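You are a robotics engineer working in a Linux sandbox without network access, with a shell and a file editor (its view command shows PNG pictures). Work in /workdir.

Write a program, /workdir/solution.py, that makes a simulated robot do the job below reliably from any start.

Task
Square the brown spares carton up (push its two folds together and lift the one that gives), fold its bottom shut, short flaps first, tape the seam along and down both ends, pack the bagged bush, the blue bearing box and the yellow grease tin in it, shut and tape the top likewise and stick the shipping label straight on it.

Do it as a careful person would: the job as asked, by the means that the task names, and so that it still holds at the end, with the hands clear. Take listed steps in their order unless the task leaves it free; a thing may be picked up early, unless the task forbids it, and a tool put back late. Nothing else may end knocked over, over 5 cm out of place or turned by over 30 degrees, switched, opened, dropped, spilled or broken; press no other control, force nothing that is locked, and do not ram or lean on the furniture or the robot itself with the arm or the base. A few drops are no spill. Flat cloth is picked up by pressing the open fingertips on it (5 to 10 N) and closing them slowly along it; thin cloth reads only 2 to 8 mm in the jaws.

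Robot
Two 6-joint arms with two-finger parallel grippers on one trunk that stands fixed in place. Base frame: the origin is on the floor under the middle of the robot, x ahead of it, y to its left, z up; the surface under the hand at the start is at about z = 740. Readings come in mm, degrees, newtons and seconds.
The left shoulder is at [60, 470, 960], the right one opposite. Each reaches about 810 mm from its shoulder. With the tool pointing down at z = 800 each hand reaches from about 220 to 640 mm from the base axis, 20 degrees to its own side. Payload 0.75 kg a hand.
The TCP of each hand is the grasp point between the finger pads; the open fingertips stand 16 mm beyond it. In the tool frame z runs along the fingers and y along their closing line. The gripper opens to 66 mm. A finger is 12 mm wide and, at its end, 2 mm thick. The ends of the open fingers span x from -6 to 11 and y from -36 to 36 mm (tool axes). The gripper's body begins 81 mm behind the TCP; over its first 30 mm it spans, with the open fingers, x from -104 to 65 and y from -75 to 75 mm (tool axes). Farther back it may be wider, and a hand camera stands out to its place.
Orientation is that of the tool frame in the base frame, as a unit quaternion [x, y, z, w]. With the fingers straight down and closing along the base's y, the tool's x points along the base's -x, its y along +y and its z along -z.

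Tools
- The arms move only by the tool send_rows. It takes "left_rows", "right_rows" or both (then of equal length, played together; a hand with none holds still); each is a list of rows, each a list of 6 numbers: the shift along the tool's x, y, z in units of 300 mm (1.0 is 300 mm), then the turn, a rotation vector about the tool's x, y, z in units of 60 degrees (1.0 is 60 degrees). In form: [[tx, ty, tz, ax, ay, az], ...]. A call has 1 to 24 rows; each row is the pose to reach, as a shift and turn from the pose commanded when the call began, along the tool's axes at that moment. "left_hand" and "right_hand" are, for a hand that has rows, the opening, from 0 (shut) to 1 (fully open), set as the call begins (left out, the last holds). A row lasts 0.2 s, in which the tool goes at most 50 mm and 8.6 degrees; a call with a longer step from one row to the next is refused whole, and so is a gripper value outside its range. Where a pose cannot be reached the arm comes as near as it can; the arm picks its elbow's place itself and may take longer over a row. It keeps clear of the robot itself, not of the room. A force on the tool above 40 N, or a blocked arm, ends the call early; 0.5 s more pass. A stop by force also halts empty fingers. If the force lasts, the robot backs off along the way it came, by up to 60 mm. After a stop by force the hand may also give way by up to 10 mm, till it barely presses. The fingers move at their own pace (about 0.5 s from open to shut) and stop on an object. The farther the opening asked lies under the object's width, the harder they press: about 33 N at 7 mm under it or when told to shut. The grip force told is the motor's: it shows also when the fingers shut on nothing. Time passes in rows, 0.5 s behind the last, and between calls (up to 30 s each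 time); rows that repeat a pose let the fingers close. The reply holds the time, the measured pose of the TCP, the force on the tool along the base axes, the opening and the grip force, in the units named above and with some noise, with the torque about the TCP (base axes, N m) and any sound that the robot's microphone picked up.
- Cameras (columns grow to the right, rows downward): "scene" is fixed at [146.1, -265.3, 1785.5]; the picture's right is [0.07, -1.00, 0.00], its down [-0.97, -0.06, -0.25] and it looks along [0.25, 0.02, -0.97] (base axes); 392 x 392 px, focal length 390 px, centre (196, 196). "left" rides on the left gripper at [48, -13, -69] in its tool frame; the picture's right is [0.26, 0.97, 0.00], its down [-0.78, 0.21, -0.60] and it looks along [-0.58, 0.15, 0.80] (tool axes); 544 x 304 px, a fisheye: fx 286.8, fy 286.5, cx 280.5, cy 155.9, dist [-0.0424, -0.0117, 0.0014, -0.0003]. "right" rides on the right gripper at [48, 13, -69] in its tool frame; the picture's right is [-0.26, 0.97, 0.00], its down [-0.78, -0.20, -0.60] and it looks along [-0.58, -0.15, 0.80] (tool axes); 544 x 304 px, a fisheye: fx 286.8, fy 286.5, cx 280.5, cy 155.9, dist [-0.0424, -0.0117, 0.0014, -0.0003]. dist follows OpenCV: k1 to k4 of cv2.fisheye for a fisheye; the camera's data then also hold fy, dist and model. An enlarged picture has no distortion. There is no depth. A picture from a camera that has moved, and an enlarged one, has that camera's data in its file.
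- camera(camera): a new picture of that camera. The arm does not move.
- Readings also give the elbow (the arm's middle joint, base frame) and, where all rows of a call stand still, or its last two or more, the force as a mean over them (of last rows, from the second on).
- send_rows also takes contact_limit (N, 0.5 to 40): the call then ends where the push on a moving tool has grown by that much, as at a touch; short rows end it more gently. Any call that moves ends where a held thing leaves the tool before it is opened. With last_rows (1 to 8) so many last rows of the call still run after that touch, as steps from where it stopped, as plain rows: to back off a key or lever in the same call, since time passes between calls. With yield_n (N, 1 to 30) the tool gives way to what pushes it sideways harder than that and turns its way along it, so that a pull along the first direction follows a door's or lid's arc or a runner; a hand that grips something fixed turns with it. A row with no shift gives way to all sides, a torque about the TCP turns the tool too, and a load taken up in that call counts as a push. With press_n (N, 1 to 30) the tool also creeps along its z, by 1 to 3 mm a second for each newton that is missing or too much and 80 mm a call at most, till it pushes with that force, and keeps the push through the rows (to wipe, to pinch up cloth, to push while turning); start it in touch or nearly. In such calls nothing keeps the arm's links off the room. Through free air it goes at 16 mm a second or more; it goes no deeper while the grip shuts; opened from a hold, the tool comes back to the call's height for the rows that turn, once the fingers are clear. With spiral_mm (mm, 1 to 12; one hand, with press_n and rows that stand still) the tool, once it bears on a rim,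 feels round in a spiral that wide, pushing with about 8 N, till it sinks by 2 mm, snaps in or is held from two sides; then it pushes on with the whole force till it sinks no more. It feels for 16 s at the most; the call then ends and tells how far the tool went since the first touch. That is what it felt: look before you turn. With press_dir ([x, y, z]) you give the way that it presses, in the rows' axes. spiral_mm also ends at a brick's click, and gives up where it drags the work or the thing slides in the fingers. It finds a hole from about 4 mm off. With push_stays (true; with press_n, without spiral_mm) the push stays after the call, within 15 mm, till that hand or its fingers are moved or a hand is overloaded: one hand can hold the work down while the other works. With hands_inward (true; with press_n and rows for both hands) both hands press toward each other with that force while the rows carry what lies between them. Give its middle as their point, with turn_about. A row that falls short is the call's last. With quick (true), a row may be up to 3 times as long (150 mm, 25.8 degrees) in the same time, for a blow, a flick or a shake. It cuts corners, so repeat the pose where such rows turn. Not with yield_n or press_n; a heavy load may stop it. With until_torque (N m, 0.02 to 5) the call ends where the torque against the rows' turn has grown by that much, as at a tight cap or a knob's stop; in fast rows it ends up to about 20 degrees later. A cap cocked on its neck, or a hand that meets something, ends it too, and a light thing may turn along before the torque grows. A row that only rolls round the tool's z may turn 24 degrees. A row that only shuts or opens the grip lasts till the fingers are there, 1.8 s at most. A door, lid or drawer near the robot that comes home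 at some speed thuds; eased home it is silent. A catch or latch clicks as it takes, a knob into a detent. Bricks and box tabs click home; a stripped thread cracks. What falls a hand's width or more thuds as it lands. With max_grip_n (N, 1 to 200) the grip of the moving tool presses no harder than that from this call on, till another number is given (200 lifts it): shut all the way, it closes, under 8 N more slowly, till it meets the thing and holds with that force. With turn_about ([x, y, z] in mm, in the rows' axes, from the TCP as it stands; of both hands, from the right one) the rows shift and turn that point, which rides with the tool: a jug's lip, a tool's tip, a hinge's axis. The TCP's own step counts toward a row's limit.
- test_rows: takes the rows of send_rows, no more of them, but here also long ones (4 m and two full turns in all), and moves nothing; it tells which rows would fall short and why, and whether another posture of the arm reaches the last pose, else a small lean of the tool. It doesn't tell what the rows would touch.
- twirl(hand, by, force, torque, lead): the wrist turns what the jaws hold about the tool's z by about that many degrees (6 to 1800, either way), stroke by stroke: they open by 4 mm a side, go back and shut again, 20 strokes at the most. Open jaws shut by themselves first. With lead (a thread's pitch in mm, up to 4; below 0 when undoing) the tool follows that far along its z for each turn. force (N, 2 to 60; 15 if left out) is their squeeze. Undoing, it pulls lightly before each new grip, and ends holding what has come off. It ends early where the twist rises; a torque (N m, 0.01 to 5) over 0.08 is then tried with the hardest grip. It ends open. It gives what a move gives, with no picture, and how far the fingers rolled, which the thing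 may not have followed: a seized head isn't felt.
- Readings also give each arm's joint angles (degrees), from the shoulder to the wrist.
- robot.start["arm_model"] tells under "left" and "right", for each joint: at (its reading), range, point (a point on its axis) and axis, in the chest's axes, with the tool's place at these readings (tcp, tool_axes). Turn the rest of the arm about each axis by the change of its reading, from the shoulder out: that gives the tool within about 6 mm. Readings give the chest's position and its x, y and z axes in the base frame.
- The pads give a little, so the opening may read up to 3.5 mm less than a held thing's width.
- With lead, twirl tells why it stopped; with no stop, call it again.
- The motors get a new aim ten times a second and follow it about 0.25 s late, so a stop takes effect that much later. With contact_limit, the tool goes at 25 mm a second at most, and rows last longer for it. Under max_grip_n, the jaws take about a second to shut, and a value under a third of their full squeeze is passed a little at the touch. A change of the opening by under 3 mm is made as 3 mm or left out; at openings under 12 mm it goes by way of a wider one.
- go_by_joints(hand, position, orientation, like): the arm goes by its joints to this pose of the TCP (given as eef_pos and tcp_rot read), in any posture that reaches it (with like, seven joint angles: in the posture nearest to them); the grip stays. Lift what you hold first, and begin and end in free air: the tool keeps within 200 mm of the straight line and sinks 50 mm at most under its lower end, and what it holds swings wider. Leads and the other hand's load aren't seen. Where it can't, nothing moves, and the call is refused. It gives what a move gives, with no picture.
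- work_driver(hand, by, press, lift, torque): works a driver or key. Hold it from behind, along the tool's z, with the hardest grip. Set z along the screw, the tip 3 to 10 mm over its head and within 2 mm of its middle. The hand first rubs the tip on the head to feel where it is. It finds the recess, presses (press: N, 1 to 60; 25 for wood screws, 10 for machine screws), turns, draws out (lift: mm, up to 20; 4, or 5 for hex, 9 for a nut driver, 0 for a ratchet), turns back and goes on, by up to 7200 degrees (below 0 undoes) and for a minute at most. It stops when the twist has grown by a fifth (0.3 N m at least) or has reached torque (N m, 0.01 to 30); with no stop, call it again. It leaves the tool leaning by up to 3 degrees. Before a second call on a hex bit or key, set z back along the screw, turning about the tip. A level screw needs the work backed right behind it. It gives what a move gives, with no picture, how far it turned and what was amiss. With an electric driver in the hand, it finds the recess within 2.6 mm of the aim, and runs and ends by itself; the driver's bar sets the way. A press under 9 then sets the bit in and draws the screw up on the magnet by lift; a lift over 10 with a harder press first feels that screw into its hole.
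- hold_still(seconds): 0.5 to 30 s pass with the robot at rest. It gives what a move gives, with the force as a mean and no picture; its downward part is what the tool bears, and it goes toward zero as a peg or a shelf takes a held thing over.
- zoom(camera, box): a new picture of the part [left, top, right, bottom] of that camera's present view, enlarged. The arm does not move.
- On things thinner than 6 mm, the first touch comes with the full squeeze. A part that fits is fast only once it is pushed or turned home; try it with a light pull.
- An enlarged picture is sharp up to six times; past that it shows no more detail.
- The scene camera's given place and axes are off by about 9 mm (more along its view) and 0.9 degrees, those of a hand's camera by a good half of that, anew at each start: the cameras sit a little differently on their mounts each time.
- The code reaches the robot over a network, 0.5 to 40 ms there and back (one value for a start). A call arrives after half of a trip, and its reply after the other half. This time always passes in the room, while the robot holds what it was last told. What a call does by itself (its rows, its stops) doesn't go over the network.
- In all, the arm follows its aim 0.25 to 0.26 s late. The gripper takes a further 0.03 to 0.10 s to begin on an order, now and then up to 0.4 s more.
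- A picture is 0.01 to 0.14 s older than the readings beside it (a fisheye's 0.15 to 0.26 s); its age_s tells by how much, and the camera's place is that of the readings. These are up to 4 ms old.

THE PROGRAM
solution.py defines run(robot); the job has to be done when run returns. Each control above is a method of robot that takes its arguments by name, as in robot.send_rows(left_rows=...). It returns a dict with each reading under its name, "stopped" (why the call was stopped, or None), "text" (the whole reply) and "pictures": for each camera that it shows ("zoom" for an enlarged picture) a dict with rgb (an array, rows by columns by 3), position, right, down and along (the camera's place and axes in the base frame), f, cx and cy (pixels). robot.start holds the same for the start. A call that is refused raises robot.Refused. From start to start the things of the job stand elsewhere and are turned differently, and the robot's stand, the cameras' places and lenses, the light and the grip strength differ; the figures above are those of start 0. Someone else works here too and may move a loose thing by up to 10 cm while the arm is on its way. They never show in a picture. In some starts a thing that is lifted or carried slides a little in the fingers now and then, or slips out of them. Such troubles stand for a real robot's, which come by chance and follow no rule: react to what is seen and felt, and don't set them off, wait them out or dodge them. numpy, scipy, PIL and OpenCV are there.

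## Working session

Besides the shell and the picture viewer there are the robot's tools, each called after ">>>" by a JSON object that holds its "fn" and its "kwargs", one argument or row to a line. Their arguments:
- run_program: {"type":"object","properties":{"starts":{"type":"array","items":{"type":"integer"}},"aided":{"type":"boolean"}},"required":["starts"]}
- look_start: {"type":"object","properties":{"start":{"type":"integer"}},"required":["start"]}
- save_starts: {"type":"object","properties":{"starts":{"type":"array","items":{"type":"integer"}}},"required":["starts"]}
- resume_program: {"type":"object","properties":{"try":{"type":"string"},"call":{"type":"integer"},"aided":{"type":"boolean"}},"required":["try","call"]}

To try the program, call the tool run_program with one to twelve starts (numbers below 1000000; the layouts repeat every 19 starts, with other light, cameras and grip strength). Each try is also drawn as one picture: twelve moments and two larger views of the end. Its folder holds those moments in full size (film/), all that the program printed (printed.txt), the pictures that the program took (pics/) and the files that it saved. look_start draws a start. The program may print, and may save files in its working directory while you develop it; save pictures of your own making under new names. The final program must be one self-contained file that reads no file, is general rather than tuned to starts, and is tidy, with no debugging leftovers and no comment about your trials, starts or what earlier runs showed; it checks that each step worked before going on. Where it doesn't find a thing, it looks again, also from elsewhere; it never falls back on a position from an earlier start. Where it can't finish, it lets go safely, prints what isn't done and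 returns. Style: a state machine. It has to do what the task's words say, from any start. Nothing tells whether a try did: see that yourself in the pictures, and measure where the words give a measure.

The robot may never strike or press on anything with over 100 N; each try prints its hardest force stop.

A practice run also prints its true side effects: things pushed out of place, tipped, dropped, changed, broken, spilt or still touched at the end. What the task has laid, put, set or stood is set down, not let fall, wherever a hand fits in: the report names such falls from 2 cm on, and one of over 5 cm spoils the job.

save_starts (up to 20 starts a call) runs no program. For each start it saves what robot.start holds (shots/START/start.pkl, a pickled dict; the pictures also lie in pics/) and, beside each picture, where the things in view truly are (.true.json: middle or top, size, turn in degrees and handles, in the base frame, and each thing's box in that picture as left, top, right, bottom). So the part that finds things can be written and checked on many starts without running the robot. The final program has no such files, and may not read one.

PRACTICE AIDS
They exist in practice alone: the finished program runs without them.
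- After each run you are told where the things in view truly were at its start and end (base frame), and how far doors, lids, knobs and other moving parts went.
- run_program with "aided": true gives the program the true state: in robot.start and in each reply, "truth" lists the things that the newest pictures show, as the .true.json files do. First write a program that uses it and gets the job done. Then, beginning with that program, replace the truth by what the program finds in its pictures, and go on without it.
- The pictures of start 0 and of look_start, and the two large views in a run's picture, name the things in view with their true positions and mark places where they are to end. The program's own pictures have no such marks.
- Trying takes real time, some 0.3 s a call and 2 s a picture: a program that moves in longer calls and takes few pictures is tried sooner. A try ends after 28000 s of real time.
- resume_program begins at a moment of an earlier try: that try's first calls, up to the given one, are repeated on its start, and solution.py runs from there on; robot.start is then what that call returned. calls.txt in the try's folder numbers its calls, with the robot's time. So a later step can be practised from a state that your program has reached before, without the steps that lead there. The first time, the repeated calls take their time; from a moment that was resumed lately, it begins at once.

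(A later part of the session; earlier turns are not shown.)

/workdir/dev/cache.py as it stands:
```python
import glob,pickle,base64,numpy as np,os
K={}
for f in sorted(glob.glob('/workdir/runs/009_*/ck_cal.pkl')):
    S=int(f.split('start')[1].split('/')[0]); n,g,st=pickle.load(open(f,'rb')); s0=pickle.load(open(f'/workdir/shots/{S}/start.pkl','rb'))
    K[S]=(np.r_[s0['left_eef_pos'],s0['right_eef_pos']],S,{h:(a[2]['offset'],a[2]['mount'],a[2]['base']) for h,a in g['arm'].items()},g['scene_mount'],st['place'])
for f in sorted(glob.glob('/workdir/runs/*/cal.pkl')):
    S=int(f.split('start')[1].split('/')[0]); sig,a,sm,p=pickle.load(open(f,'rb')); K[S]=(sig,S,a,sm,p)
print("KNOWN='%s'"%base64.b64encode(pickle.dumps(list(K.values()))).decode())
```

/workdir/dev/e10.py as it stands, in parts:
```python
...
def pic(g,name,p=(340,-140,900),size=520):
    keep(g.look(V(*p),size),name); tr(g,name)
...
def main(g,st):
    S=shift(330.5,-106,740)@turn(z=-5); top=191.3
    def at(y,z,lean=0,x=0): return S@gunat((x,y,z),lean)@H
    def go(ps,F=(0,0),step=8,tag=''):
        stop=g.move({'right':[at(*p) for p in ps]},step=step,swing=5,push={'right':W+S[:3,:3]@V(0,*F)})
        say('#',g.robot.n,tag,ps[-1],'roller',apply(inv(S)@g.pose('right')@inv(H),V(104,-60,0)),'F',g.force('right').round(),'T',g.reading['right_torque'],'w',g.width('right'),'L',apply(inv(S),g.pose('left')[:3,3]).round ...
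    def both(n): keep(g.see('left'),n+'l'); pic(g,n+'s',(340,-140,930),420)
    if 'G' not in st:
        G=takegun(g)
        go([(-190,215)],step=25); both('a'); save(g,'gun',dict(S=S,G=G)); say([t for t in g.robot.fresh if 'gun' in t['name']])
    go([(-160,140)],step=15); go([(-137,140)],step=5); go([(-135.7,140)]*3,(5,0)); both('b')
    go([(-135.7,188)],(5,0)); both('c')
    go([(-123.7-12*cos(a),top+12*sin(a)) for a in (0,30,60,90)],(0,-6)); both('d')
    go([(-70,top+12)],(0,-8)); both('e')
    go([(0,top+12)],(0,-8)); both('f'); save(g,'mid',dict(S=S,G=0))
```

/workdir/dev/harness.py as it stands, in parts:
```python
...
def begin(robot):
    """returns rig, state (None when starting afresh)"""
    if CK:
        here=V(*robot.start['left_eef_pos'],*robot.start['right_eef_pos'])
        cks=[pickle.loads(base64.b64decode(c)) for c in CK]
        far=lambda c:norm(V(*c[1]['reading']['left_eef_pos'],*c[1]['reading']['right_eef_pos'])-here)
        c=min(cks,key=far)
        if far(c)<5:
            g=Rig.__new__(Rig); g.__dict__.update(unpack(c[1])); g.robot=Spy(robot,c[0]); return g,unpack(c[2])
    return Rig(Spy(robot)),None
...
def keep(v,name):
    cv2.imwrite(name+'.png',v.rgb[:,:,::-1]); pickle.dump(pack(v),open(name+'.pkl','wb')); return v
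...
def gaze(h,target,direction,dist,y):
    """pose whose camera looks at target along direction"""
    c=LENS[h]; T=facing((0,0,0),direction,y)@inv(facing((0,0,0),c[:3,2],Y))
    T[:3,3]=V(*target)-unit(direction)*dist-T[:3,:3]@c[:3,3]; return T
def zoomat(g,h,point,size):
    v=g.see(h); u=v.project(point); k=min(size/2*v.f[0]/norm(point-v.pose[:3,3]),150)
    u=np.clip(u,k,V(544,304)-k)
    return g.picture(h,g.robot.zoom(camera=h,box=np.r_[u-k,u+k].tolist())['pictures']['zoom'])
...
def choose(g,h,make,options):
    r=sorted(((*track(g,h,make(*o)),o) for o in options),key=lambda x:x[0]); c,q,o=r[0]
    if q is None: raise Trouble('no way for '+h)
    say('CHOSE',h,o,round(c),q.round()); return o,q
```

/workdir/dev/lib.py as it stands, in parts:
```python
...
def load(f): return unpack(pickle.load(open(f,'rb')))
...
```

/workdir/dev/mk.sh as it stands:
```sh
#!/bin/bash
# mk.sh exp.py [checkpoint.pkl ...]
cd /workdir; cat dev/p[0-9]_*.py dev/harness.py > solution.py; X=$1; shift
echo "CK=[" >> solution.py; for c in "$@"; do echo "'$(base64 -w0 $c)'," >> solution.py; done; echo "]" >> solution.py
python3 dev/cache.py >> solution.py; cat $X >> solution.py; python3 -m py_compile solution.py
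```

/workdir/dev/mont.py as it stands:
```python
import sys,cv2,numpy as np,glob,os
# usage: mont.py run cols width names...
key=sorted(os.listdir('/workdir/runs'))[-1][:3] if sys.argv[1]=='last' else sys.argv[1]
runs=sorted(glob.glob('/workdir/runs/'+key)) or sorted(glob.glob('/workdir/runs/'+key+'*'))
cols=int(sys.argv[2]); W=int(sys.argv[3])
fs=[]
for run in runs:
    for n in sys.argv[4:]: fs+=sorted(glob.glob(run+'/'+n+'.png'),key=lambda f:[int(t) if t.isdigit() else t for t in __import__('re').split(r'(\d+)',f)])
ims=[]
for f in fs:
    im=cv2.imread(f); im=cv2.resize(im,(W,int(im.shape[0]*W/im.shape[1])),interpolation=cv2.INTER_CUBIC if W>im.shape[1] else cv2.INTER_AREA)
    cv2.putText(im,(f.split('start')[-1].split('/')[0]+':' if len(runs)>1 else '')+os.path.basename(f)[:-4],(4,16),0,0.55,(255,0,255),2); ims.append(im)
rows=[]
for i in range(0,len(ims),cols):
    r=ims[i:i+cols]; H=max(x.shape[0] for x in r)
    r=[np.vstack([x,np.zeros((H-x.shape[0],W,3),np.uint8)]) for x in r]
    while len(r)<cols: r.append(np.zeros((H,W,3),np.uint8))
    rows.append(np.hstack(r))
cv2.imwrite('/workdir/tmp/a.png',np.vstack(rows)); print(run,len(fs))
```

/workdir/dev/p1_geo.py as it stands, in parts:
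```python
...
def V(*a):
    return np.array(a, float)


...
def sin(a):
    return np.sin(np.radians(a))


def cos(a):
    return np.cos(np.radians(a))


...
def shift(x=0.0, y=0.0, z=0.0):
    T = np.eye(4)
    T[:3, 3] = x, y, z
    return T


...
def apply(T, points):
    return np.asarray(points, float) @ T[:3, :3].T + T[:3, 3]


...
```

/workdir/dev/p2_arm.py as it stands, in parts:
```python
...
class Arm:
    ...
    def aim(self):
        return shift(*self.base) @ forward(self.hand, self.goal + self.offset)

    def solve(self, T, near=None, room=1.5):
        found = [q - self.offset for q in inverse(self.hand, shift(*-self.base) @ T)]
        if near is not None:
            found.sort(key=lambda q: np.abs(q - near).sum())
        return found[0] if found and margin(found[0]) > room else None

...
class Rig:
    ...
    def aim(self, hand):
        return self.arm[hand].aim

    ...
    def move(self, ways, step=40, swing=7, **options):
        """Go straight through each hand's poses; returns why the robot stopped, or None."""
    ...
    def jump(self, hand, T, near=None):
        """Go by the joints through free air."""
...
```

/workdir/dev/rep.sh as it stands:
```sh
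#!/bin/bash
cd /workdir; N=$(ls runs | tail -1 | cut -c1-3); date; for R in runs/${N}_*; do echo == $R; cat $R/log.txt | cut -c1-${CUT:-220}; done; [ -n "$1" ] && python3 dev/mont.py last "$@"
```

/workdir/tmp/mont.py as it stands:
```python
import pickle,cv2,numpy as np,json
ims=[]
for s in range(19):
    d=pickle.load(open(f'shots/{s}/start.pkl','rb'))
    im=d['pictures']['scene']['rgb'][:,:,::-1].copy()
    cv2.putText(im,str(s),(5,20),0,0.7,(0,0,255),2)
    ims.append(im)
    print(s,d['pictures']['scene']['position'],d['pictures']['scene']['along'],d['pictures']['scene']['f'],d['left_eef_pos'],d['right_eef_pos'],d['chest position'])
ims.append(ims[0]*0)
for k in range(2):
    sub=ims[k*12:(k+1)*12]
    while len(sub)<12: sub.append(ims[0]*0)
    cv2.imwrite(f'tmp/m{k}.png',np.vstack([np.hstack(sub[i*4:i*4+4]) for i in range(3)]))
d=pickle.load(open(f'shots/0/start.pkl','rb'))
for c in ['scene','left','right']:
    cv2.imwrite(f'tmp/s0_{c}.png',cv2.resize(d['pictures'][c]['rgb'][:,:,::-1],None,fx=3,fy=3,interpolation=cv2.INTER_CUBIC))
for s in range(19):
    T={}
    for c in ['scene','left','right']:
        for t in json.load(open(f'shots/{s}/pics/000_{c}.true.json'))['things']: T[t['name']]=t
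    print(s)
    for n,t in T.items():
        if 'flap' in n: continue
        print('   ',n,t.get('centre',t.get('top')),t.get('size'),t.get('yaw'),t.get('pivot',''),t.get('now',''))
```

```bash
cd /workdir; dev/rep.sh 4 450 '?[ls]'
```

```text
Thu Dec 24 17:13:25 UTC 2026
== runs/027_start13
#105 at r p [ 365 -570  762] e [-0.4 -0.6 -1.3] [-0.3  0.3 -0.2] F [-2  1  2] w 49.8 q [ -32   21  147  123   26 -162]
#106 shut r p [ 366 -570  762] e [ 0.6 -0.3 -1.5] [-0.2  0.1  0.2] F [-2  1  3] w 21.8 q [ -32   21  147  122   26 -162]
   TRUTH  carton@[ 244 -101  876] y-95.0 t90 bbf=90 btf=-1 bw=88 fbf=90 ftf=2 lbf=94 ltf=-0 lw=92 rbf=95 red tape gun@[ 410 -547  769] y10.0 t0
#108 lift r p [ 363 -568  958] e [-2.5  1.6 -4.8] [-0.   0.8  0.6] F [-1  1 -7] w 21.8 q [-32 -19 136  34  40 -64]
# 110  (-190, 215) roller [  -0.4 -187.8  212.1] F [ 0. -2. -6.] T [0.12, 0.03, 0.04] w 21.6 L [ -9.  81. 207.] [ 1. -3. 11.]
   TRUTH as carton@[ 244 -101  876] y-95.0 t90 bbf=90 btf=-1 bw=88 fbf=90 ftf=2 lbf=94 ltf=-0 lw=92 rbf=95 rw=92 red tape gun@[ 317 -346 1092] y3.0 t92
CHECKPOINT gun call 112 t 164.7
[{'name': 'red tape gun', 'centre': [317.0, -346.0, 1092.0], 'size': [307.0, 125.0, 58.0], 'yaw': 3.0, 'tilt': 92, 'foot_top_z': [937.0, 1247.0], 'handles': [[315.0, -329.0, 1185.0]]}]
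# 113  (-160, 140) roller [  -0.3 -158.3  139.5] F [ 1.  1. -2.] T [0.05, 0.03, -0.07] w 21.6 L [ -9.  81. 207.] [-0. -2. 12.]
# 114  (-137, 140) roller [  -0.6 -136.5  138.7] F [ 0. -2. -4.] T [0.11, 0.04, 0.07] w 21.6 L [ -9.  81. 207.] [ 1. -2. 12.]
# 115  (-135.7, 140) roller [  -1.3 -135.1  139.4] F [-0. -2. -6.] T [-0.25, 0.04, -0.06] w 21.6 L [ -9.  81. 207.] [ 1. -1. 11.]
   TRUTH bs carton@[ 244 -101  876] y-95.0 t90 bbf=90 btf=-1 bw=88 fbf=90 ftf=2 lbf=94 ltf=-0 lw=92 rbf=95 rw=92 red tape gun@[ 322 -290 1020] y-18.0 t93
# 118  (-135.7, 188) roller [  -2.  -134.4  188.5] F [-0. -2. -6.] T [-0.25, -0.02, 0.13] w 21.6 L [-10.  81. 206.] [-0. -1. 12.]
   TRUTH cs carton@[ 244 -101  876] y-95.0 t90 bbf=90 btf=-1 bw=88 fbf=90 ftf=2 lbf=94 ltf=-0 lw=92 rbf=95 rw=92 red tape gun@[ 321 -289 1069] y-19.0 t93
# 121  (np.float64(-123.7), np.float64(203.3)) roller [  -2.8 -130.2  194.5] F [ 0. -4. -3.] T [-0.13, 0.04, 0.1] w 21.6 L [-10.  81. 206.] [-0. -2. 11.]
   TRUTH ds carton@[ 244 -101  876] y-95.0 t90 bbf=90 btf=-1 bw=88 fbf=90 ftf=2 lbf=94 ltf=-0 lw=92 rbf=95 rw=92 red tape gun@[ 322 -284 1075] y-45.0 t92
# 124  (-70, 203.3) roller [  5.9 -95.  196.4] F [-0. -7.  1.] T [-0.91, 0.02, 0.08] w 24.4 L [-10.  81. 206.] [-0. -1. 12.]
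   TRUTH es carton@[ 244 -101  876] y-95.0 t90 bbf=90 btf=-1 bw=88 fbf=90 ftf=2 lbf=94 ltf=-0 lw=92 rbf=95 rw=92 red tape gun@[ 332 -251 1083] y-94.0 t90
# 127  (0, 203.3) roller [  3.5  -8.8 202.9] F [-1. -2.  5.] T [-0.32, 0.11, 0.08] w 26.6 L [ -9.  81. 206.] [ 0. -2. 10.]
   TRUTH fs carton@[ 244 -100  876] y-95.0 t90 bbf=90 btf=-1 bw=88 fbf=90 ftf=2 lbf=94 ltf=-0 lw=92 rbf=95 rw=92 red tape gun@[ 334 -177 1091] y-103.0 t85
CHECKPOINT mid call 129 t 177.2
/workdir/runs/027_start13 12
```

View /workdir/tmp/a.png

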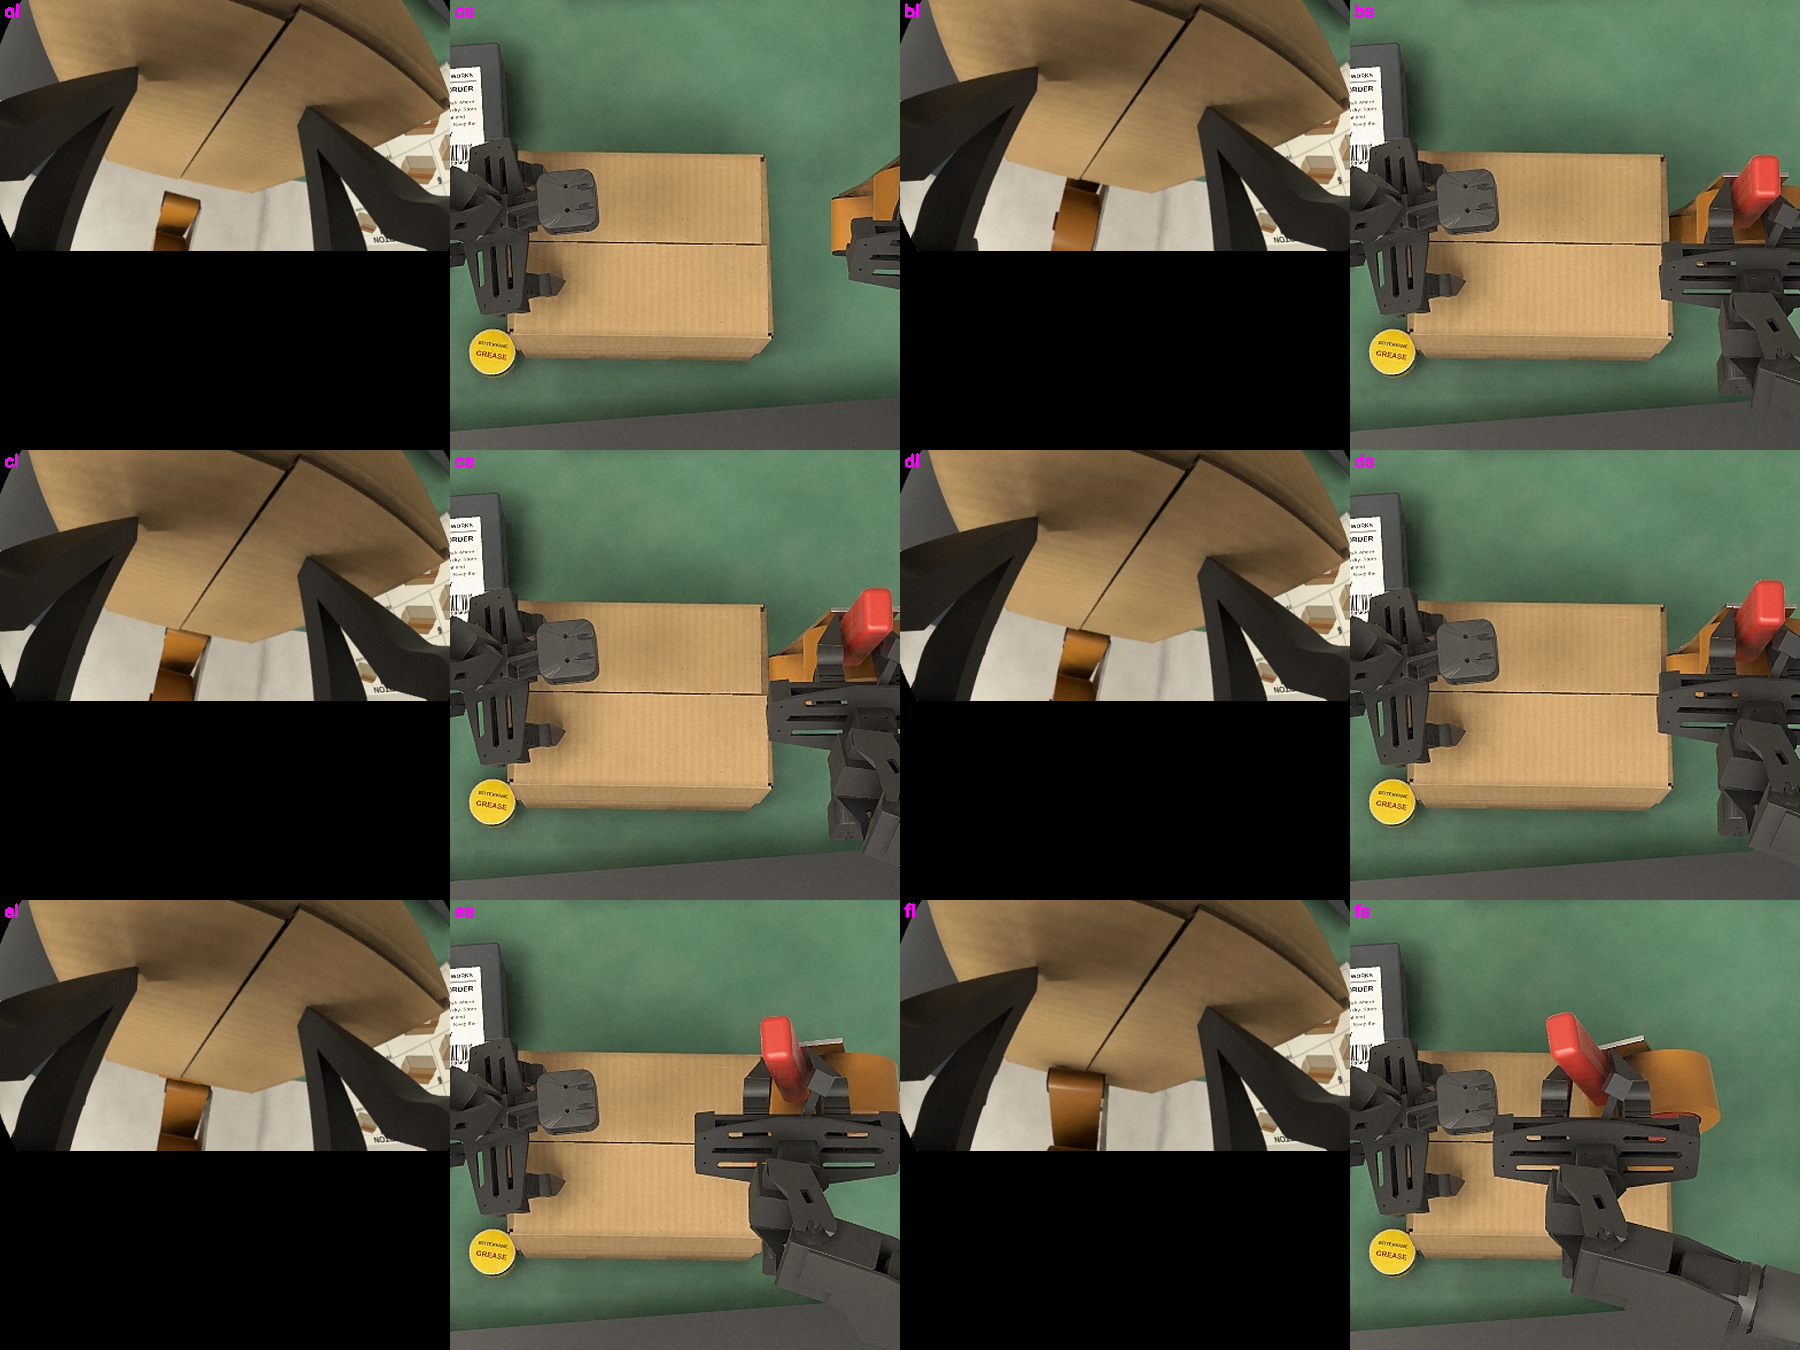

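```bash
cd /workdir; python3 - <<'EOF'
s=open('dev/e10.py').read()
a=s.index("    if 'G' not in st:")
t=s[:a]+'''    go([(0,top+25)],(0,0)); both('a')
    g.move({'left':[shift(0,20,60)@g.aim('left'),shift(0,100,100)@g.aim('left')]},push={'left':V(0,0,0)},step=12); both('b')
    tgt=apply(S,V(0,-70,top))
    T=gaze('left',tgt,V(0.55,-0.65,-0.5),250,V(1,1,0)); 
    for y in (V(1,1,0),V(-1,-1,0)):
        T=gaze('left',tgt,V(0.3,-0.8,-0.45),230,y)
        if g.arm['left'].solve(T,g.arm['left'].goal) is not None and T[2,0]>0: break
    g.jump('left',T,g.arm['left'].goal)
    def z(n,p=tgt): keep(zoomat(g,'left',p,260),n+'l'); pic(g,n+'s',(340,-140,930),420)
    z('c'); go([(0,top+25,30)],(0,0)); z('d'); go([(20,top+25,55)],(0,0)); z('e'); go([(60,top+25,55)],(0,0)); z('f')
'''
open('dev/e11.py','w').write(t)
EOF
dev/mk.sh dev/e11.py runs/027_start13/ck_mid.pkl && python3 dev/dry.py 13
```

```text
EXC
Traceback (most recent call last):
  File "solution.py", line 684, in run
  File "solution.py", line 755, in main
  File "solution.py", line 743, in go
  File "solution.py", line 233, in move
x.Trouble: the right hand cannot reach [ 345.  -13. 1123.]

t 10 calls 14
```

```bash
cd /workdir; cat dev/lib.py; ls runs/014_start7/pics | head -40; ls tmp | head -50; python3 - <<'EOF'
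import json,glob
for f in sorted(glob.glob('/workdir/runs/014_start7/pics/*zoom*.json'))[:12]:
    d=json.load(open(f)); print(f[-22:],d.get('f'),d.get('position'))
EOF
```

```text
import glob,pickle,json,time,os,sys
for f in sorted(glob.glob('/workdir/dev/p[0-9]_*.py')): exec(compile(open(f).read(),f,'exec'))
np.set_printoptions(precision=1, suppress=True, linewidth=200)
say=print
h_=open('/workdir/dev/harness.py').read(); exec(h_[h_.index('def pack'):h_.index('def save')])
def load(f): return unpack(pickle.load(open(f,'rb')))
def truth(s):
    T={}
    for c in ('left','right','scene'): T.update({t['name']:t for t in json.load(open(f'/workdir/shots/{s}/pics/000_{c}.true.json'))['things']})
    return T
def trueplace(T):
    for n,off in (('left wall',V(0,35)),('back wall',V(0,-170))):
        t=T.get('brown spares carton '+n)
        if t:
            yaw=bearing(-V(*t['axis'])); return V(*(V(*t['centre'][:2])-turn(z=yaw)[:2,:2]@off),yaw)
def ortho(v,z,x0,x1,y0,y1,k=3,T=np.eye(4)):
    xs=np.arange(x0,x1,1/k); ys=np.arange(y1,y0,-1/k)
    P=np.stack([*np.meshgrid(xs,ys),np.full((len(ys),len(xs)),z)],-1)
    u=v.project(apply(T,P)).astype(np.float32)-0.5
    im=cv2.remap(v.rgb[:,:,::-1],u[...,0],u[...,1],cv2.INTER_CUBIC).copy()
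    for x in range(int(np.ceil(x0/20))*20,x1,20):
        cv2.line(im,(int((x-x0)*k),0),(int((x-x0)*k),8),(255,255,255)); cv2.putText(im,str(x),(int((x-x0)*k)-10,20),0,0.33,(255,255,255))
        for y in range(int(np.ceil(y0/20))*20,y1,20):
            cv2.circle(im,(int((x-x0)*k),int((y1-y)*k)),1,(255,255,255),-1)
    for y in range(int(np.ceil(y0/20))*20,y1,20): cv2.putText(im,str(y),(0,int((y1-y)*k)+4),0,0.33,(255,255,255))
    return im
000_left.json
000_left.png
000_right.json
000_right.png
000_scene.json
000_scene.png
003_zoom.json
003_zoom.png
012_right.json
012_right.png
021_left.json
021_left.png
037_left.json
037_left.png
040_left.json
040_left.png
044_left.json
044_left.png
047_left.json
047_left.png
048_zoom.json
048_zoom.png
052_left.json
052_left.png
053_zoom.json
053_zoom.png
056_left.json
056_left.png
057_zoom.json
057_zoom.png
058_zoom.json
058_zoom.png
a.png
al.pkl
al.png
as.pkl
as.png
b.png
bl.pkl
bl.png
bs.pkl
bs.png
cal.pkl
ck_deep.pkl
ck_gun.pkl
ck_longs.pkl
ck_mid.pkl
ck_shorts.pkl
ck_stood.pkl
cl.pkl
cl.png
cs.pkl
cs.png
dl.pkl
dl.png
ds.pkl
ds.png
el.pkl
el.png
es.pkl
es.png
f0.pkl
f0.png
f1.pkl
f1.png
f2.pkl
f2.png
f3.pkl
f3.png
f4.pkl
f4.png
f5.pkl
f5.png
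f6.pkl
f6.png
f7.pkl
f7.png
fl.pkl
fl.png
fs.pkl
fs.png
g0.pkl
rt7/pics/003_zoom.json 1144.5 [282.3, -97.0, 1767.6]
rt7/pics/048_zoom.json 402.8 [334.3, 35.1, 779.6]
rt7/pics/053_zoom.json 402.4 [334.3, 35.0, 779.6]
rt7/pics/057_zoom.json 406.5 [334.4, 34.9, 779.6]
rt7/pics/058_zoom.json 1047.2 [282.3, -97.0, 1767.6]
```

```bash
cd /workdir; python3 - <<'EOF'
s=open('dev/e11.py').read()
a=s.index("    tgt=apply(S")
t=s[:a]+'''    tgt=apply(S,V(0,-60,top+20))
    def view(tgt,d,dist):
        def make(y): return [gaze('left',tgt,d,dist,V(*y))]
        o,q=choose(g,'left',make,[((cos(a),sin(a),0),) for a in range(0,360,30)]); g.jump('left',make(*o)[0],q)
    view(tgt,V(0.8,-0.5,-0.3),230)
    def z(n,p=tgt): keep(zoomat(g,'left',p,240),n+'l'); pic(g,n+'s',(340,-140,930),420)
    z('c'); go([(0,top+60,0)],(0,0)); z('d'); go([(50,top+60,-15)],(0,0)); z('e',tgt+V(0,30,20))
'''
open('dev/e11.py','w').write(t)
EOF
dev/mk.sh dev/e11.py runs/027_start13/ck_mid.pkl && python3 dev/dry.py 13
```

```text
CHOSE left ((np.float64(6.123233995736766e-17), np.float64(1.0), 0),) 7 [ 82.  23.  79. -26.  42.  62.]
t 10 calls 18
```

>>> {"fn": "resume_program", "kwargs": {
  "try": "027_start13",
  "call": 129,
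  "aided": true
}}

```text
start 13: the program ran to its end; ended at 177 s after 0 calls; force stops 0; side effects: spares carton back bottom is still touched; spares carton front bottom is still touched; spares gun is still touched; picture: runs/028_start13/film.png
truly, at the start (base frame, mm): brown spares carton middle [370.0, -145.0, 742.0], turned -90.0 degrees; bagged bush middle [369.0, 117.0, 760.0], turned 138.0 degrees; brown spares carton inside top [325.0, -145.0, 828.0], turned -90.0 degrees; blue bearing box middle [284.0, 238.0, 751.0], turned -159.0 degrees; yellow grease tin middle [261.0, 49.0, 755.0], turned -103.0 degrees; shipping label middle [500.0, 80.0, 815.0], turned -90.0 degrees; label feeder middle [526.0, 80.0, 777.0], turned -90.0 degrees; brown spares carton left bottom flap middle [280.0, -110.0, 749.0], turned to 0.0 degrees (shut 90.0, open 0.0); brown spares carton left wall middle [370.0, -110.0, 749.0], turned to 2.0 degrees (shut 90.0, open 0.0); brown spares carton front bottom flap middle [276.0, -145.0, 742.0], turned to 0.0 degrees (shut 90.0, open 0.0); brown spares carton left top flap middle [460.0, -110.0, 749.0], turned to 0.0 degrees (shut 90.0, open 0.0); brown spares carton back bottom flap middle [276.0, -315.0, 752.0], turned to 0.0 degrees (shut 90.0, open 0.0); brown spares carton back wall middle [370.0, -315.0, 752.0], turned to 178.0 degrees (shut 90.0, open 0.0); brown spares carton front top flap middle [464.0, -145.0, 742.0], turned to 0.0 degrees (shut 90.0, open 0.0); brown spares carton back top flap middle [464.0, -315.0, 752.0], turned to 0.0 degrees (shut 90.0, open 0.0)
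truly, at the end (base frame, mm): brown spares carton middle [244.0, -100.0, 876.0], turned -95.0 degrees; bagged bush middle [369.0, 117.0, 760.0], turned 138.0 degrees; brown spares carton inside top [330.0, -108.0, 921.0], turned -95.0 degrees; blue bearing box middle [284.0, 238.0, 751.0], turned -159.0 degrees; yellow grease tin middle [261.0, 49.0, 755.0], turned -103.0 degrees; shipping label middle [500.0, 80.0, 815.0], turned -90.0 degrees; brown spares carton left bottom flap middle [339.0, -27.0, 920.0], turned to 94.1 degrees (shut 90.0, open 0.0); red tape gun middle [329.0, -158.0, 1082.0], turned -147.0 degrees; brown spares carton left wall middle [342.0, 16.0, 876.0], turned to 91.5 degrees (shut 90.0, open 0.0); brown spares carton front bottom flap middle [287.0, -104.0, 927.0], turned to 90.4 degrees (shut 90.0, open 0.0); brown spares carton back bottom flap middle [374.0, -107.0, 927.0], turned to 90.4 degrees (shut 90.0, open 0.0); brown spares carton back wall middle [417.0, -111.0, 876.0], turned to 88.5 degrees (shut 90.0, open 0.0); brown spares carton right bottom flap middle [323.0, -184.0, 919.0], turned to 95.2 degrees (shut 90.0, open 0.0); brown spares carton left top flap middle [342.0, 16.0, 786.0], turned to -0.0 degrees (shut 90.0, open 0.0); brown spares carton front top flap middle [246.0, -100.0, 783.0], turned to 2.1 degrees (shut 90.0, open 0.0); brown spares carton right wall middle [320.0, -227.0, 876.0], turned to 91.5 degrees (shut 90.0, open 0.0)
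truly, parts that move: brown spares carton left bottom flap turns from 90 (shut) to 0 (open) degrees: 0 at the start, 0 to 94.2 on the way, 94.1 at the end; brown spares carton left wall turns from 90 (shut) to 0 (open) degrees: 2 at the start, 2 to 91.8 on the way, 91.5 at the end; brown spares carton front bottom flap turns from 90 (shut) to 0 (open) degrees: 0 at the start, 0 to 90.4 on the way, 90.4 at the end; brown spares carton left top flap turns from 90 (shut) to 0 (open) degrees: 0 at the start, 0 to 0 on the way, -0 at the end; brown spares carton back bottom flap turns from 90 (shut) to 0 (open) degrees: 0 at the start, 0 to 90.4 on the way, 90.4 at the end; brown spares carton back wall turns from 90 (shut) to 0 (open) degrees: 178 at the start, 88.2 to 178 on the way, 88.5 at the end; brown spares carton front top flap turns from 90 (shut) to 0 (open) degrees: 0 at the start, 0 to 2.4 on the way, 2.1 at the end; brown spares carton back top flap turns from 90 (shut) to 0 (open) degrees: 0 at the start, 0 to 0 on the way, 0 at the end
EXC
```

```bash
cd /workdir; dev/rep.sh 4 450 '?[ls]'
```

```text
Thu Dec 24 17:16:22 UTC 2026
== runs/028_start13
Traceback (most recent call last):
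  File "solution.py", line 684, in run
    try: main(*begin(robot))
               ~~~~~^^^^^^^
  File "solution.py", line 659, in begin
    return Rig(Spy(robot)),None
           ~~~^^^^^^^^^^^^
  File "solution.py", line 196, in __init__
    self.scene_given = dict(robot.start['pictures']['scene'], rgb=None)
                            ~~~~~~~~~~~~~~~~~~~~~~~^^^^^^^^^
KeyError: 'scene'
Traceback (most recent call last):
  File "/workdir/dev/mont.py", line 19, in <module>
    cv2.imwrite('/workdir/tmp/a.png',np.vstack(rows)); print(run,len(fs))
                                     ~~~~~~~~~^^^^^^
ValueError: need at least one array to concatenate
```

View /workdir/tmp/a.png

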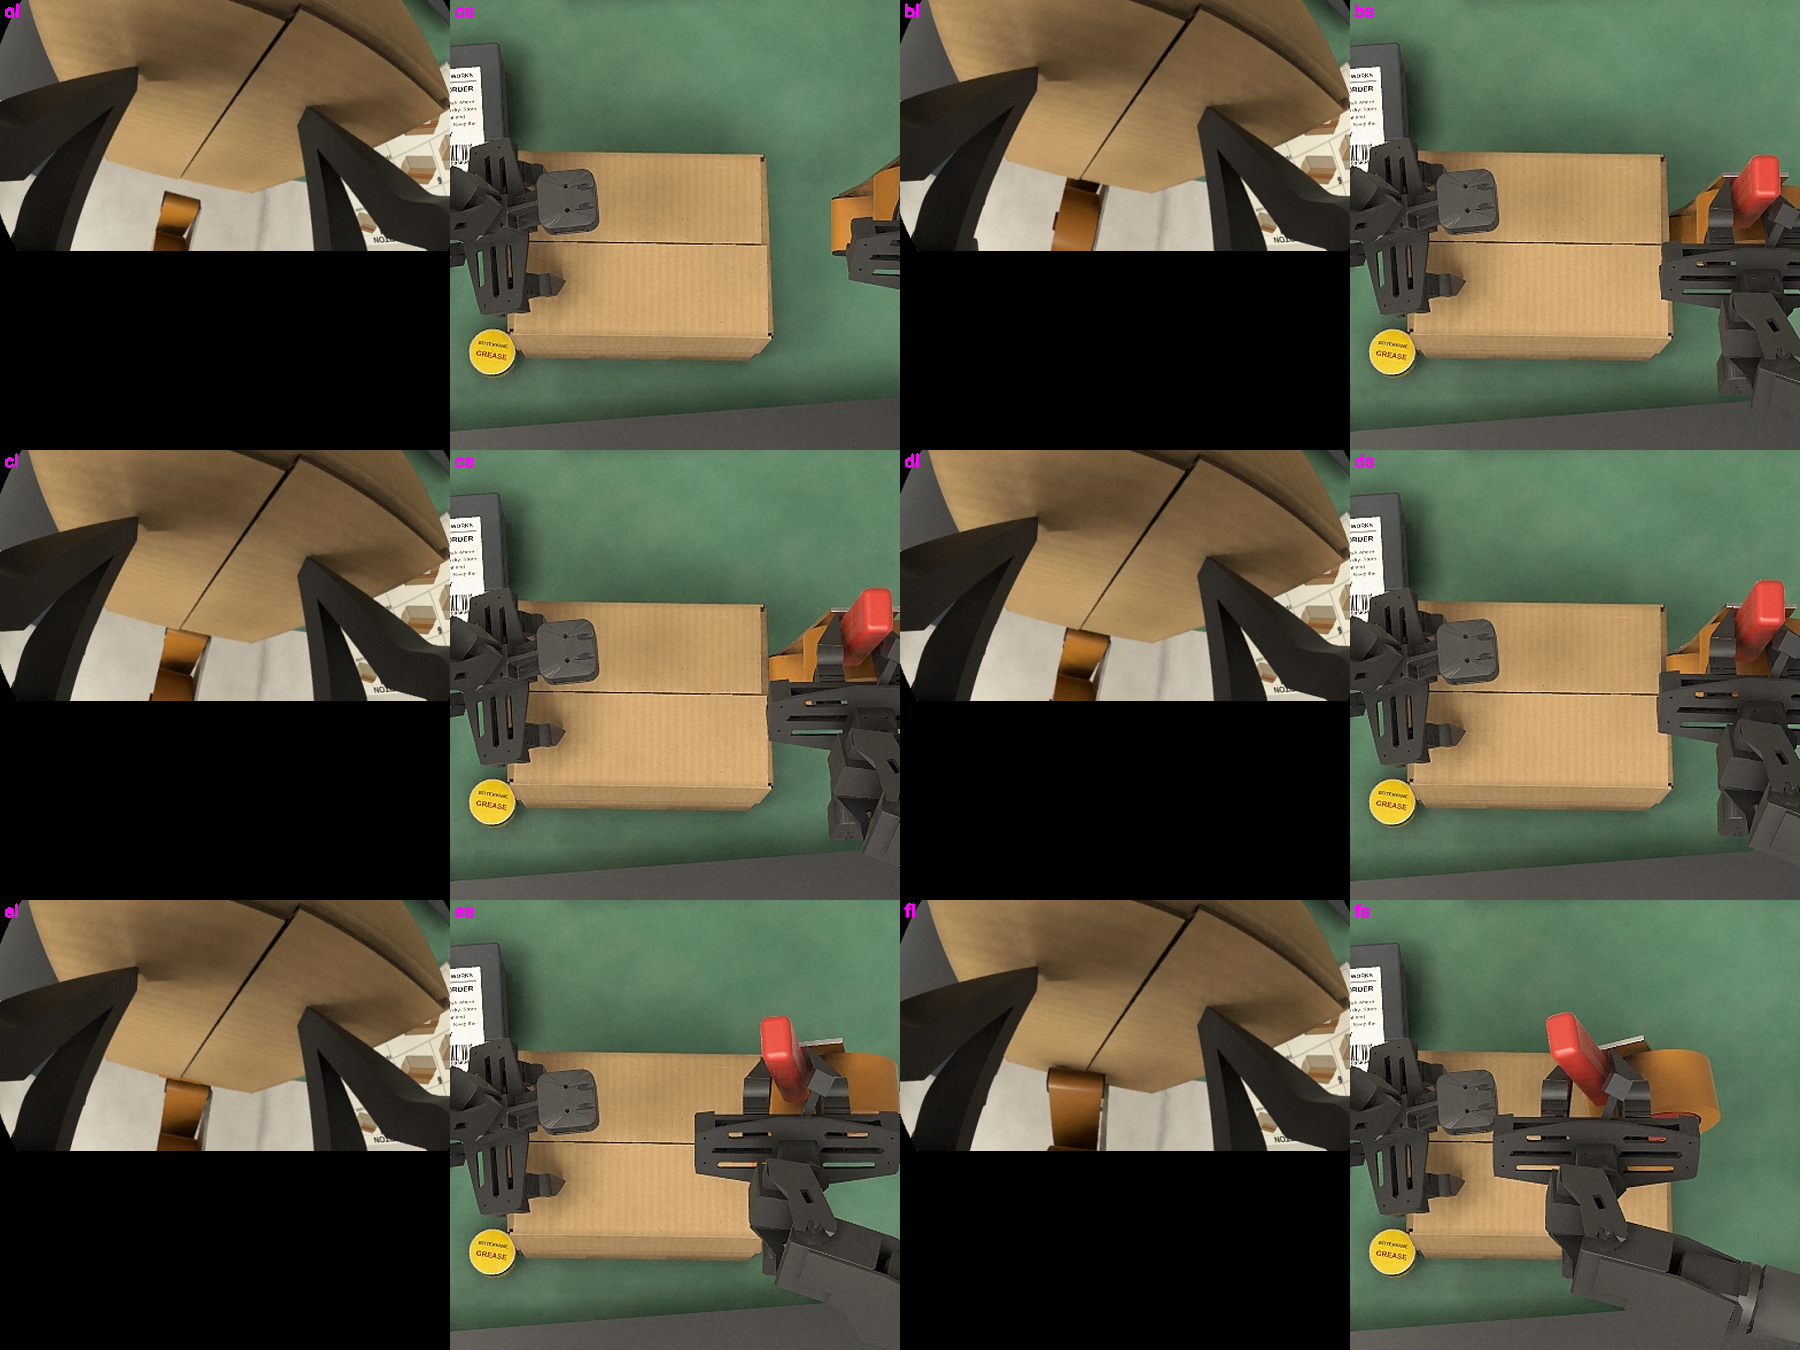

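```bash
cd /workdir; sed -i "s/if far(c)<5:/if far(c)<5 or robot.start.get('t',0)>1:/; s/g.robot=Spy(robot,c\[0\]); return g/g.robot=Spy(robot,c[0]); g.note(robot.start); say('resumed',round(far(c),1)); return g/" dev/harness.py; sed -i 's#^cd /workdir; N#cd /workdir; rm -f tmp/a.png; N#' dev/rep.sh; cat dev/mont.py; dev/mk.sh dev/e11.py runs/027_start13/ck_mid.pkl
```

```text
import sys,cv2,numpy as np,glob,os
# usage: mont.py run cols width names...
key=sorted(os.listdir('/workdir/runs'))[-1][:3] if sys.argv[1]=='last' else sys.argv[1]
runs=sorted(glob.glob('/workdir/runs/'+key)) or sorted(glob.glob('/workdir/runs/'+key+'*'))
cols=int(sys.argv[2]); W=int(sys.argv[3])
fs=[]
for run in runs:
    for n in sys.argv[4:]: fs+=sorted(glob.glob(run+'/'+n+'.png'),key=lambda f:[int(t) if t.isdigit() else t for t in __import__('re').split(r'(\d+)',f)])
ims=[]
for f in fs:
    im=cv2.imread(f); im=cv2.resize(im,(W,int(im.shape[0]*W/im.shape[1])),interpolation=cv2.INTER_CUBIC if W>im.shape[1] else cv2.INTER_AREA)
    cv2.putText(im,(f.split('start')[-1].split('/')[0]+':' if len(runs)>1 else '')+os.path.basename(f)[:-4],(4,16),0,0.55,(255,0,255),2); ims.append(im)
rows=[]
for i in range(0,len(ims),cols):
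    r=ims[i:i+cols]; H=max(x.shape[0] for x in r)
    r=[np.vstack([x,np.zeros((H-x.shape[0],W,3),np.uint8)]) for x in r]
    while len(r)<cols: r.append(np.zeros((H,W,3),np.uint8))
    rows.append(np.hstack(r))
cv2.imwrite('/workdir/tmp/a.png',np.vstack(rows)); print(run,len(fs))
```

>>> {"fn": "resume_program", "kwargs": {
  "try": "027_start13",
  "call": 129
}}

```text
start 13: the program ran to its end; ended at 187 s after 18 calls; force stops 0; side effects: spares gun is still touched; picture: runs/029_start13/film.png
truly, at the start (base frame, mm): brown spares carton middle [370.0, -145.0, 742.0], turned -90.0 degrees; bagged bush middle [369.0, 117.0, 760.0], turned 138.0 degrees; brown spares carton inside top [325.0, -145.0, 828.0], turned -90.0 degrees; blue bearing box middle [284.0, 238.0, 751.0], turned -159.0 degrees; yellow grease tin middle [261.0, 49.0, 755.0], turned -103.0 degrees; shipping label middle [500.0, 80.0, 815.0], turned -90.0 degrees; label feeder middle [526.0, 80.0, 777.0], turned -90.0 degrees; brown spares carton left bottom flap middle [280.0, -110.0, 749.0], turned to 0.0 degrees (shut 90.0, open 0.0); brown spares carton left wall middle [370.0, -110.0, 749.0], turned to 2.0 degrees (shut 90.0, open 0.0); brown spares carton front bottom flap middle [276.0, -145.0, 742.0], turned to 0.0 degrees (shut 90.0, open 0.0); brown spares carton left top flap middle [460.0, -110.0, 749.0], turned to 0.0 degrees (shut 90.0, open 0.0); brown spares carton back bottom flap middle [276.0, -315.0, 752.0], turned to 0.0 degrees (shut 90.0, open 0.0); brown spares carton back wall middle [370.0, -315.0, 752.0], turned to 178.0 degrees (shut 90.0, open 0.0); brown spares carton front top flap middle [464.0, -145.0, 742.0], turned to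 0.0 degrees (shut 90.0, open 0.0); brown spares carton back top flap middle [464.0, -315.0, 752.0], turned to 0.0 degrees (shut 90.0, open 0.0)
truly, at the end (base frame, mm): brown spares carton middle [247.0, -97.0, 876.0], turned -93.0 degrees; bagged bush middle [369.0, 117.0, 760.0], turned 138.0 degrees; blue bearing box middle [284.0, 238.0, 751.0], turned -159.0 degrees; yellow grease tin middle [261.0, 51.0, 755.0], turned -104.0 degrees; shipping label middle [500.0, 80.0, 815.0], turned -90.0 degrees; red tape gun middle [330.0, -143.0, 1120.0], turned 84.0 degrees; brown spares carton front bottom flap middle [290.0, -100.0, 927.0], turned to 90.4 degrees (shut 90.0, open 0.0); brown spares carton right bottom flap middle [327.0, -179.0, 920.0], turned to 94.9 degrees (shut 90.0, open 0.0); brown spares carton left bottom flap middle [339.0, -22.0, 920.0], turned to 94.1 degrees (shut 90.0, open 0.0); brown spares carton back bottom flap middle [377.0, -101.0, 927.0], turned to 90.4 degrees (shut 90.0, open 0.0); brown spares carton right wall middle [326.0, -222.0, 876.0], turned to 91.5 degrees (shut 90.0, open 0.0); brown spares carton left wall middle [341.0, 21.0, 876.0], turned to 91.5 degrees (shut 90.0, open 0.0); brown spares carton front top flap middle [248.0, -97.0, 783.0], turned to 1.5 degrees (shut 90.0, open 0.0); brown spares carton back wall middle [420.0, -103.0, 876.0], turned to 88.5 degrees (shut 90.0, open 0.0); brown spares carton left top flap middle [341.0, 21.0, 787.0], turned to 0.1 degrees (shut 90.0, open 0.0); label feeder middle [526.0, 80.0, 777.0], turned -90.0 degrees
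truly, parts that move: brown spares carton left bottom flap turns from 90 (shut) to 0 (open) degrees: 0 at the start, 0 to 94.1 on the way, 94.1 at the end; brown spares carton left wall turns from 90 (shut) to 0 (open) degrees: 2 at the start, 2 to 91.5 on the way, 91.5 at the end; brown spares carton front bottom flap turns from 90 (shut) to 0 (open) degrees: 0 at the start, 0 to 90.4 on the way, 90.4 at the end; brown spares carton left top flap turns from 90 (shut) to 0 (open) degrees: 0 at the start, 0 to 0.1 on the way, 0.1 at the end; brown spares carton back bottom flap turns from 90 (shut) to 0 (open) degrees: 0 at the start, 0 to 90.4 on the way, 90.4 at the end; brown spares carton back wall turns from 90 (shut) to 0 (open) degrees: 178 at the start, 88.5 to 178 on the way, 88.5 at the end; brown spares carton front top flap turns from 90 (shut) to 0 (open) degrees: 0 at the start, 0 to 2.1 on the way, 1.5 at the end; brown spares carton back top flap turns from 90 (shut) to 0 (open) degrees: 0 at the start, 0 to 0 on the way, 0 at the end
```

```bash
cd /workdir; dev/rep.sh 3 450 '[c-e]l' '[b-d]s'
```

```text
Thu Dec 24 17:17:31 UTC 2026
== runs/029_start13
resumed 9.3
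# 130  (0, 216.3) roller [ -0.1   0.8 212.6] F [-0. -2. -6.] T [0.12, -0.03, 0.06] w 21.8 L [ -9.  81. 206.] [-1. -1. 12.]
   TRUTH as 
   TRUTH bs 
CHOSE left ((np.float64(6.123233995736766e-17), np.float64(1.0), 0),) 7 [ 82.  23.  79. -26.  42.  62.]
   TRUTH cs 
# 140  (0, 251.3, 0) roller [  1.    1.9 251.4] F [-1. -3. -6.] T [0.1, -0.11, 0.07] w 21.8 L [-125.    2.  256.] [0. 3. 0.]
   TRUTH ds 
# 144  (50, 251.3, -15) roller [ -2.   51.5 251.7] F [-0.  3. -2.] T [-0.01, 0.03, -0.04] w 21.8 L [-125.    1.  256.] [-1.  2.  0.]
   TRUTH es 
/workdir/runs/029_start13 6
```

View /workdir/tmp/a.png

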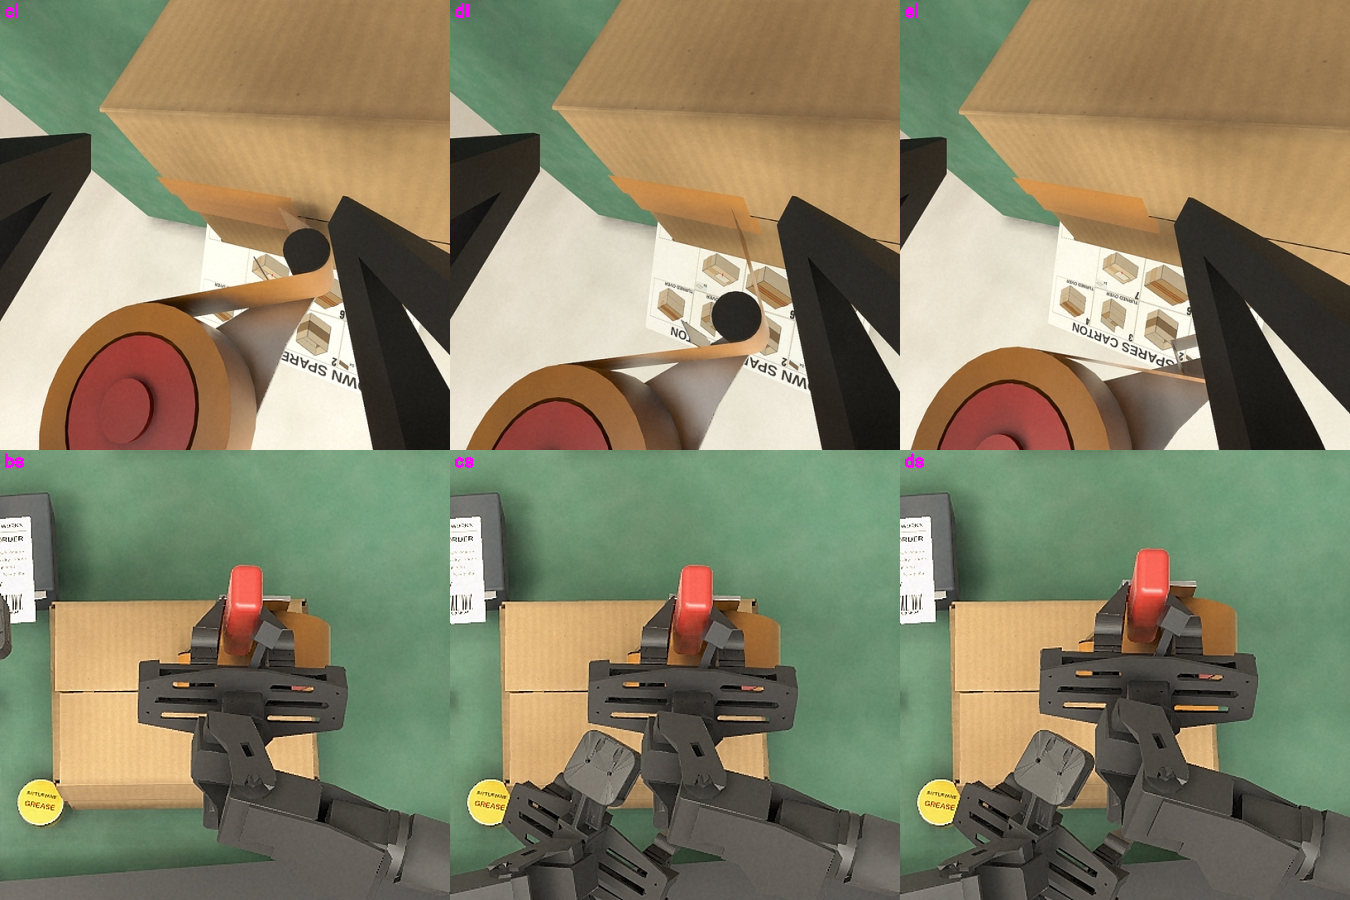

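```bash
cd /workdir; python3 - <<'EOF'
import cv2,numpy as np
ims=[cv2.resize(cv2.rotate(cv2.imread(f'runs/029_start13/{n}.png'),cv2.ROTATE_180),(620,620),interpolation=cv2.INTER_CUBIC) for n in ('cl','dl','el')]
cv2.imwrite('tmp/a.png',np.hstack(ims))
EOF
tail -20 runs/029_start13/calls.txt | cut -c1-200; cat runs/029_start13/printed.txt | tail
```

```text
128 177.2 s camera
129 177.3 s zoom
130 178.4 s send_rows
131 178.4 s camera
132 178.4 s zoom
133 181.8 s send_rows
134 181.8 s camera
135 181.9 s zoom
136 184.0 s go_by_joints
137 184.1 s camera
138 184.1 s zoom
139 184.1 s zoom
140 185.7 s send_rows
141 185.7 s camera
142 185.8 s zoom
143 185.8 s zoom
144 187.2 s send_rows
145 187.2 s camera
146 187.2 s zoom
147 187.3 s zoom
```

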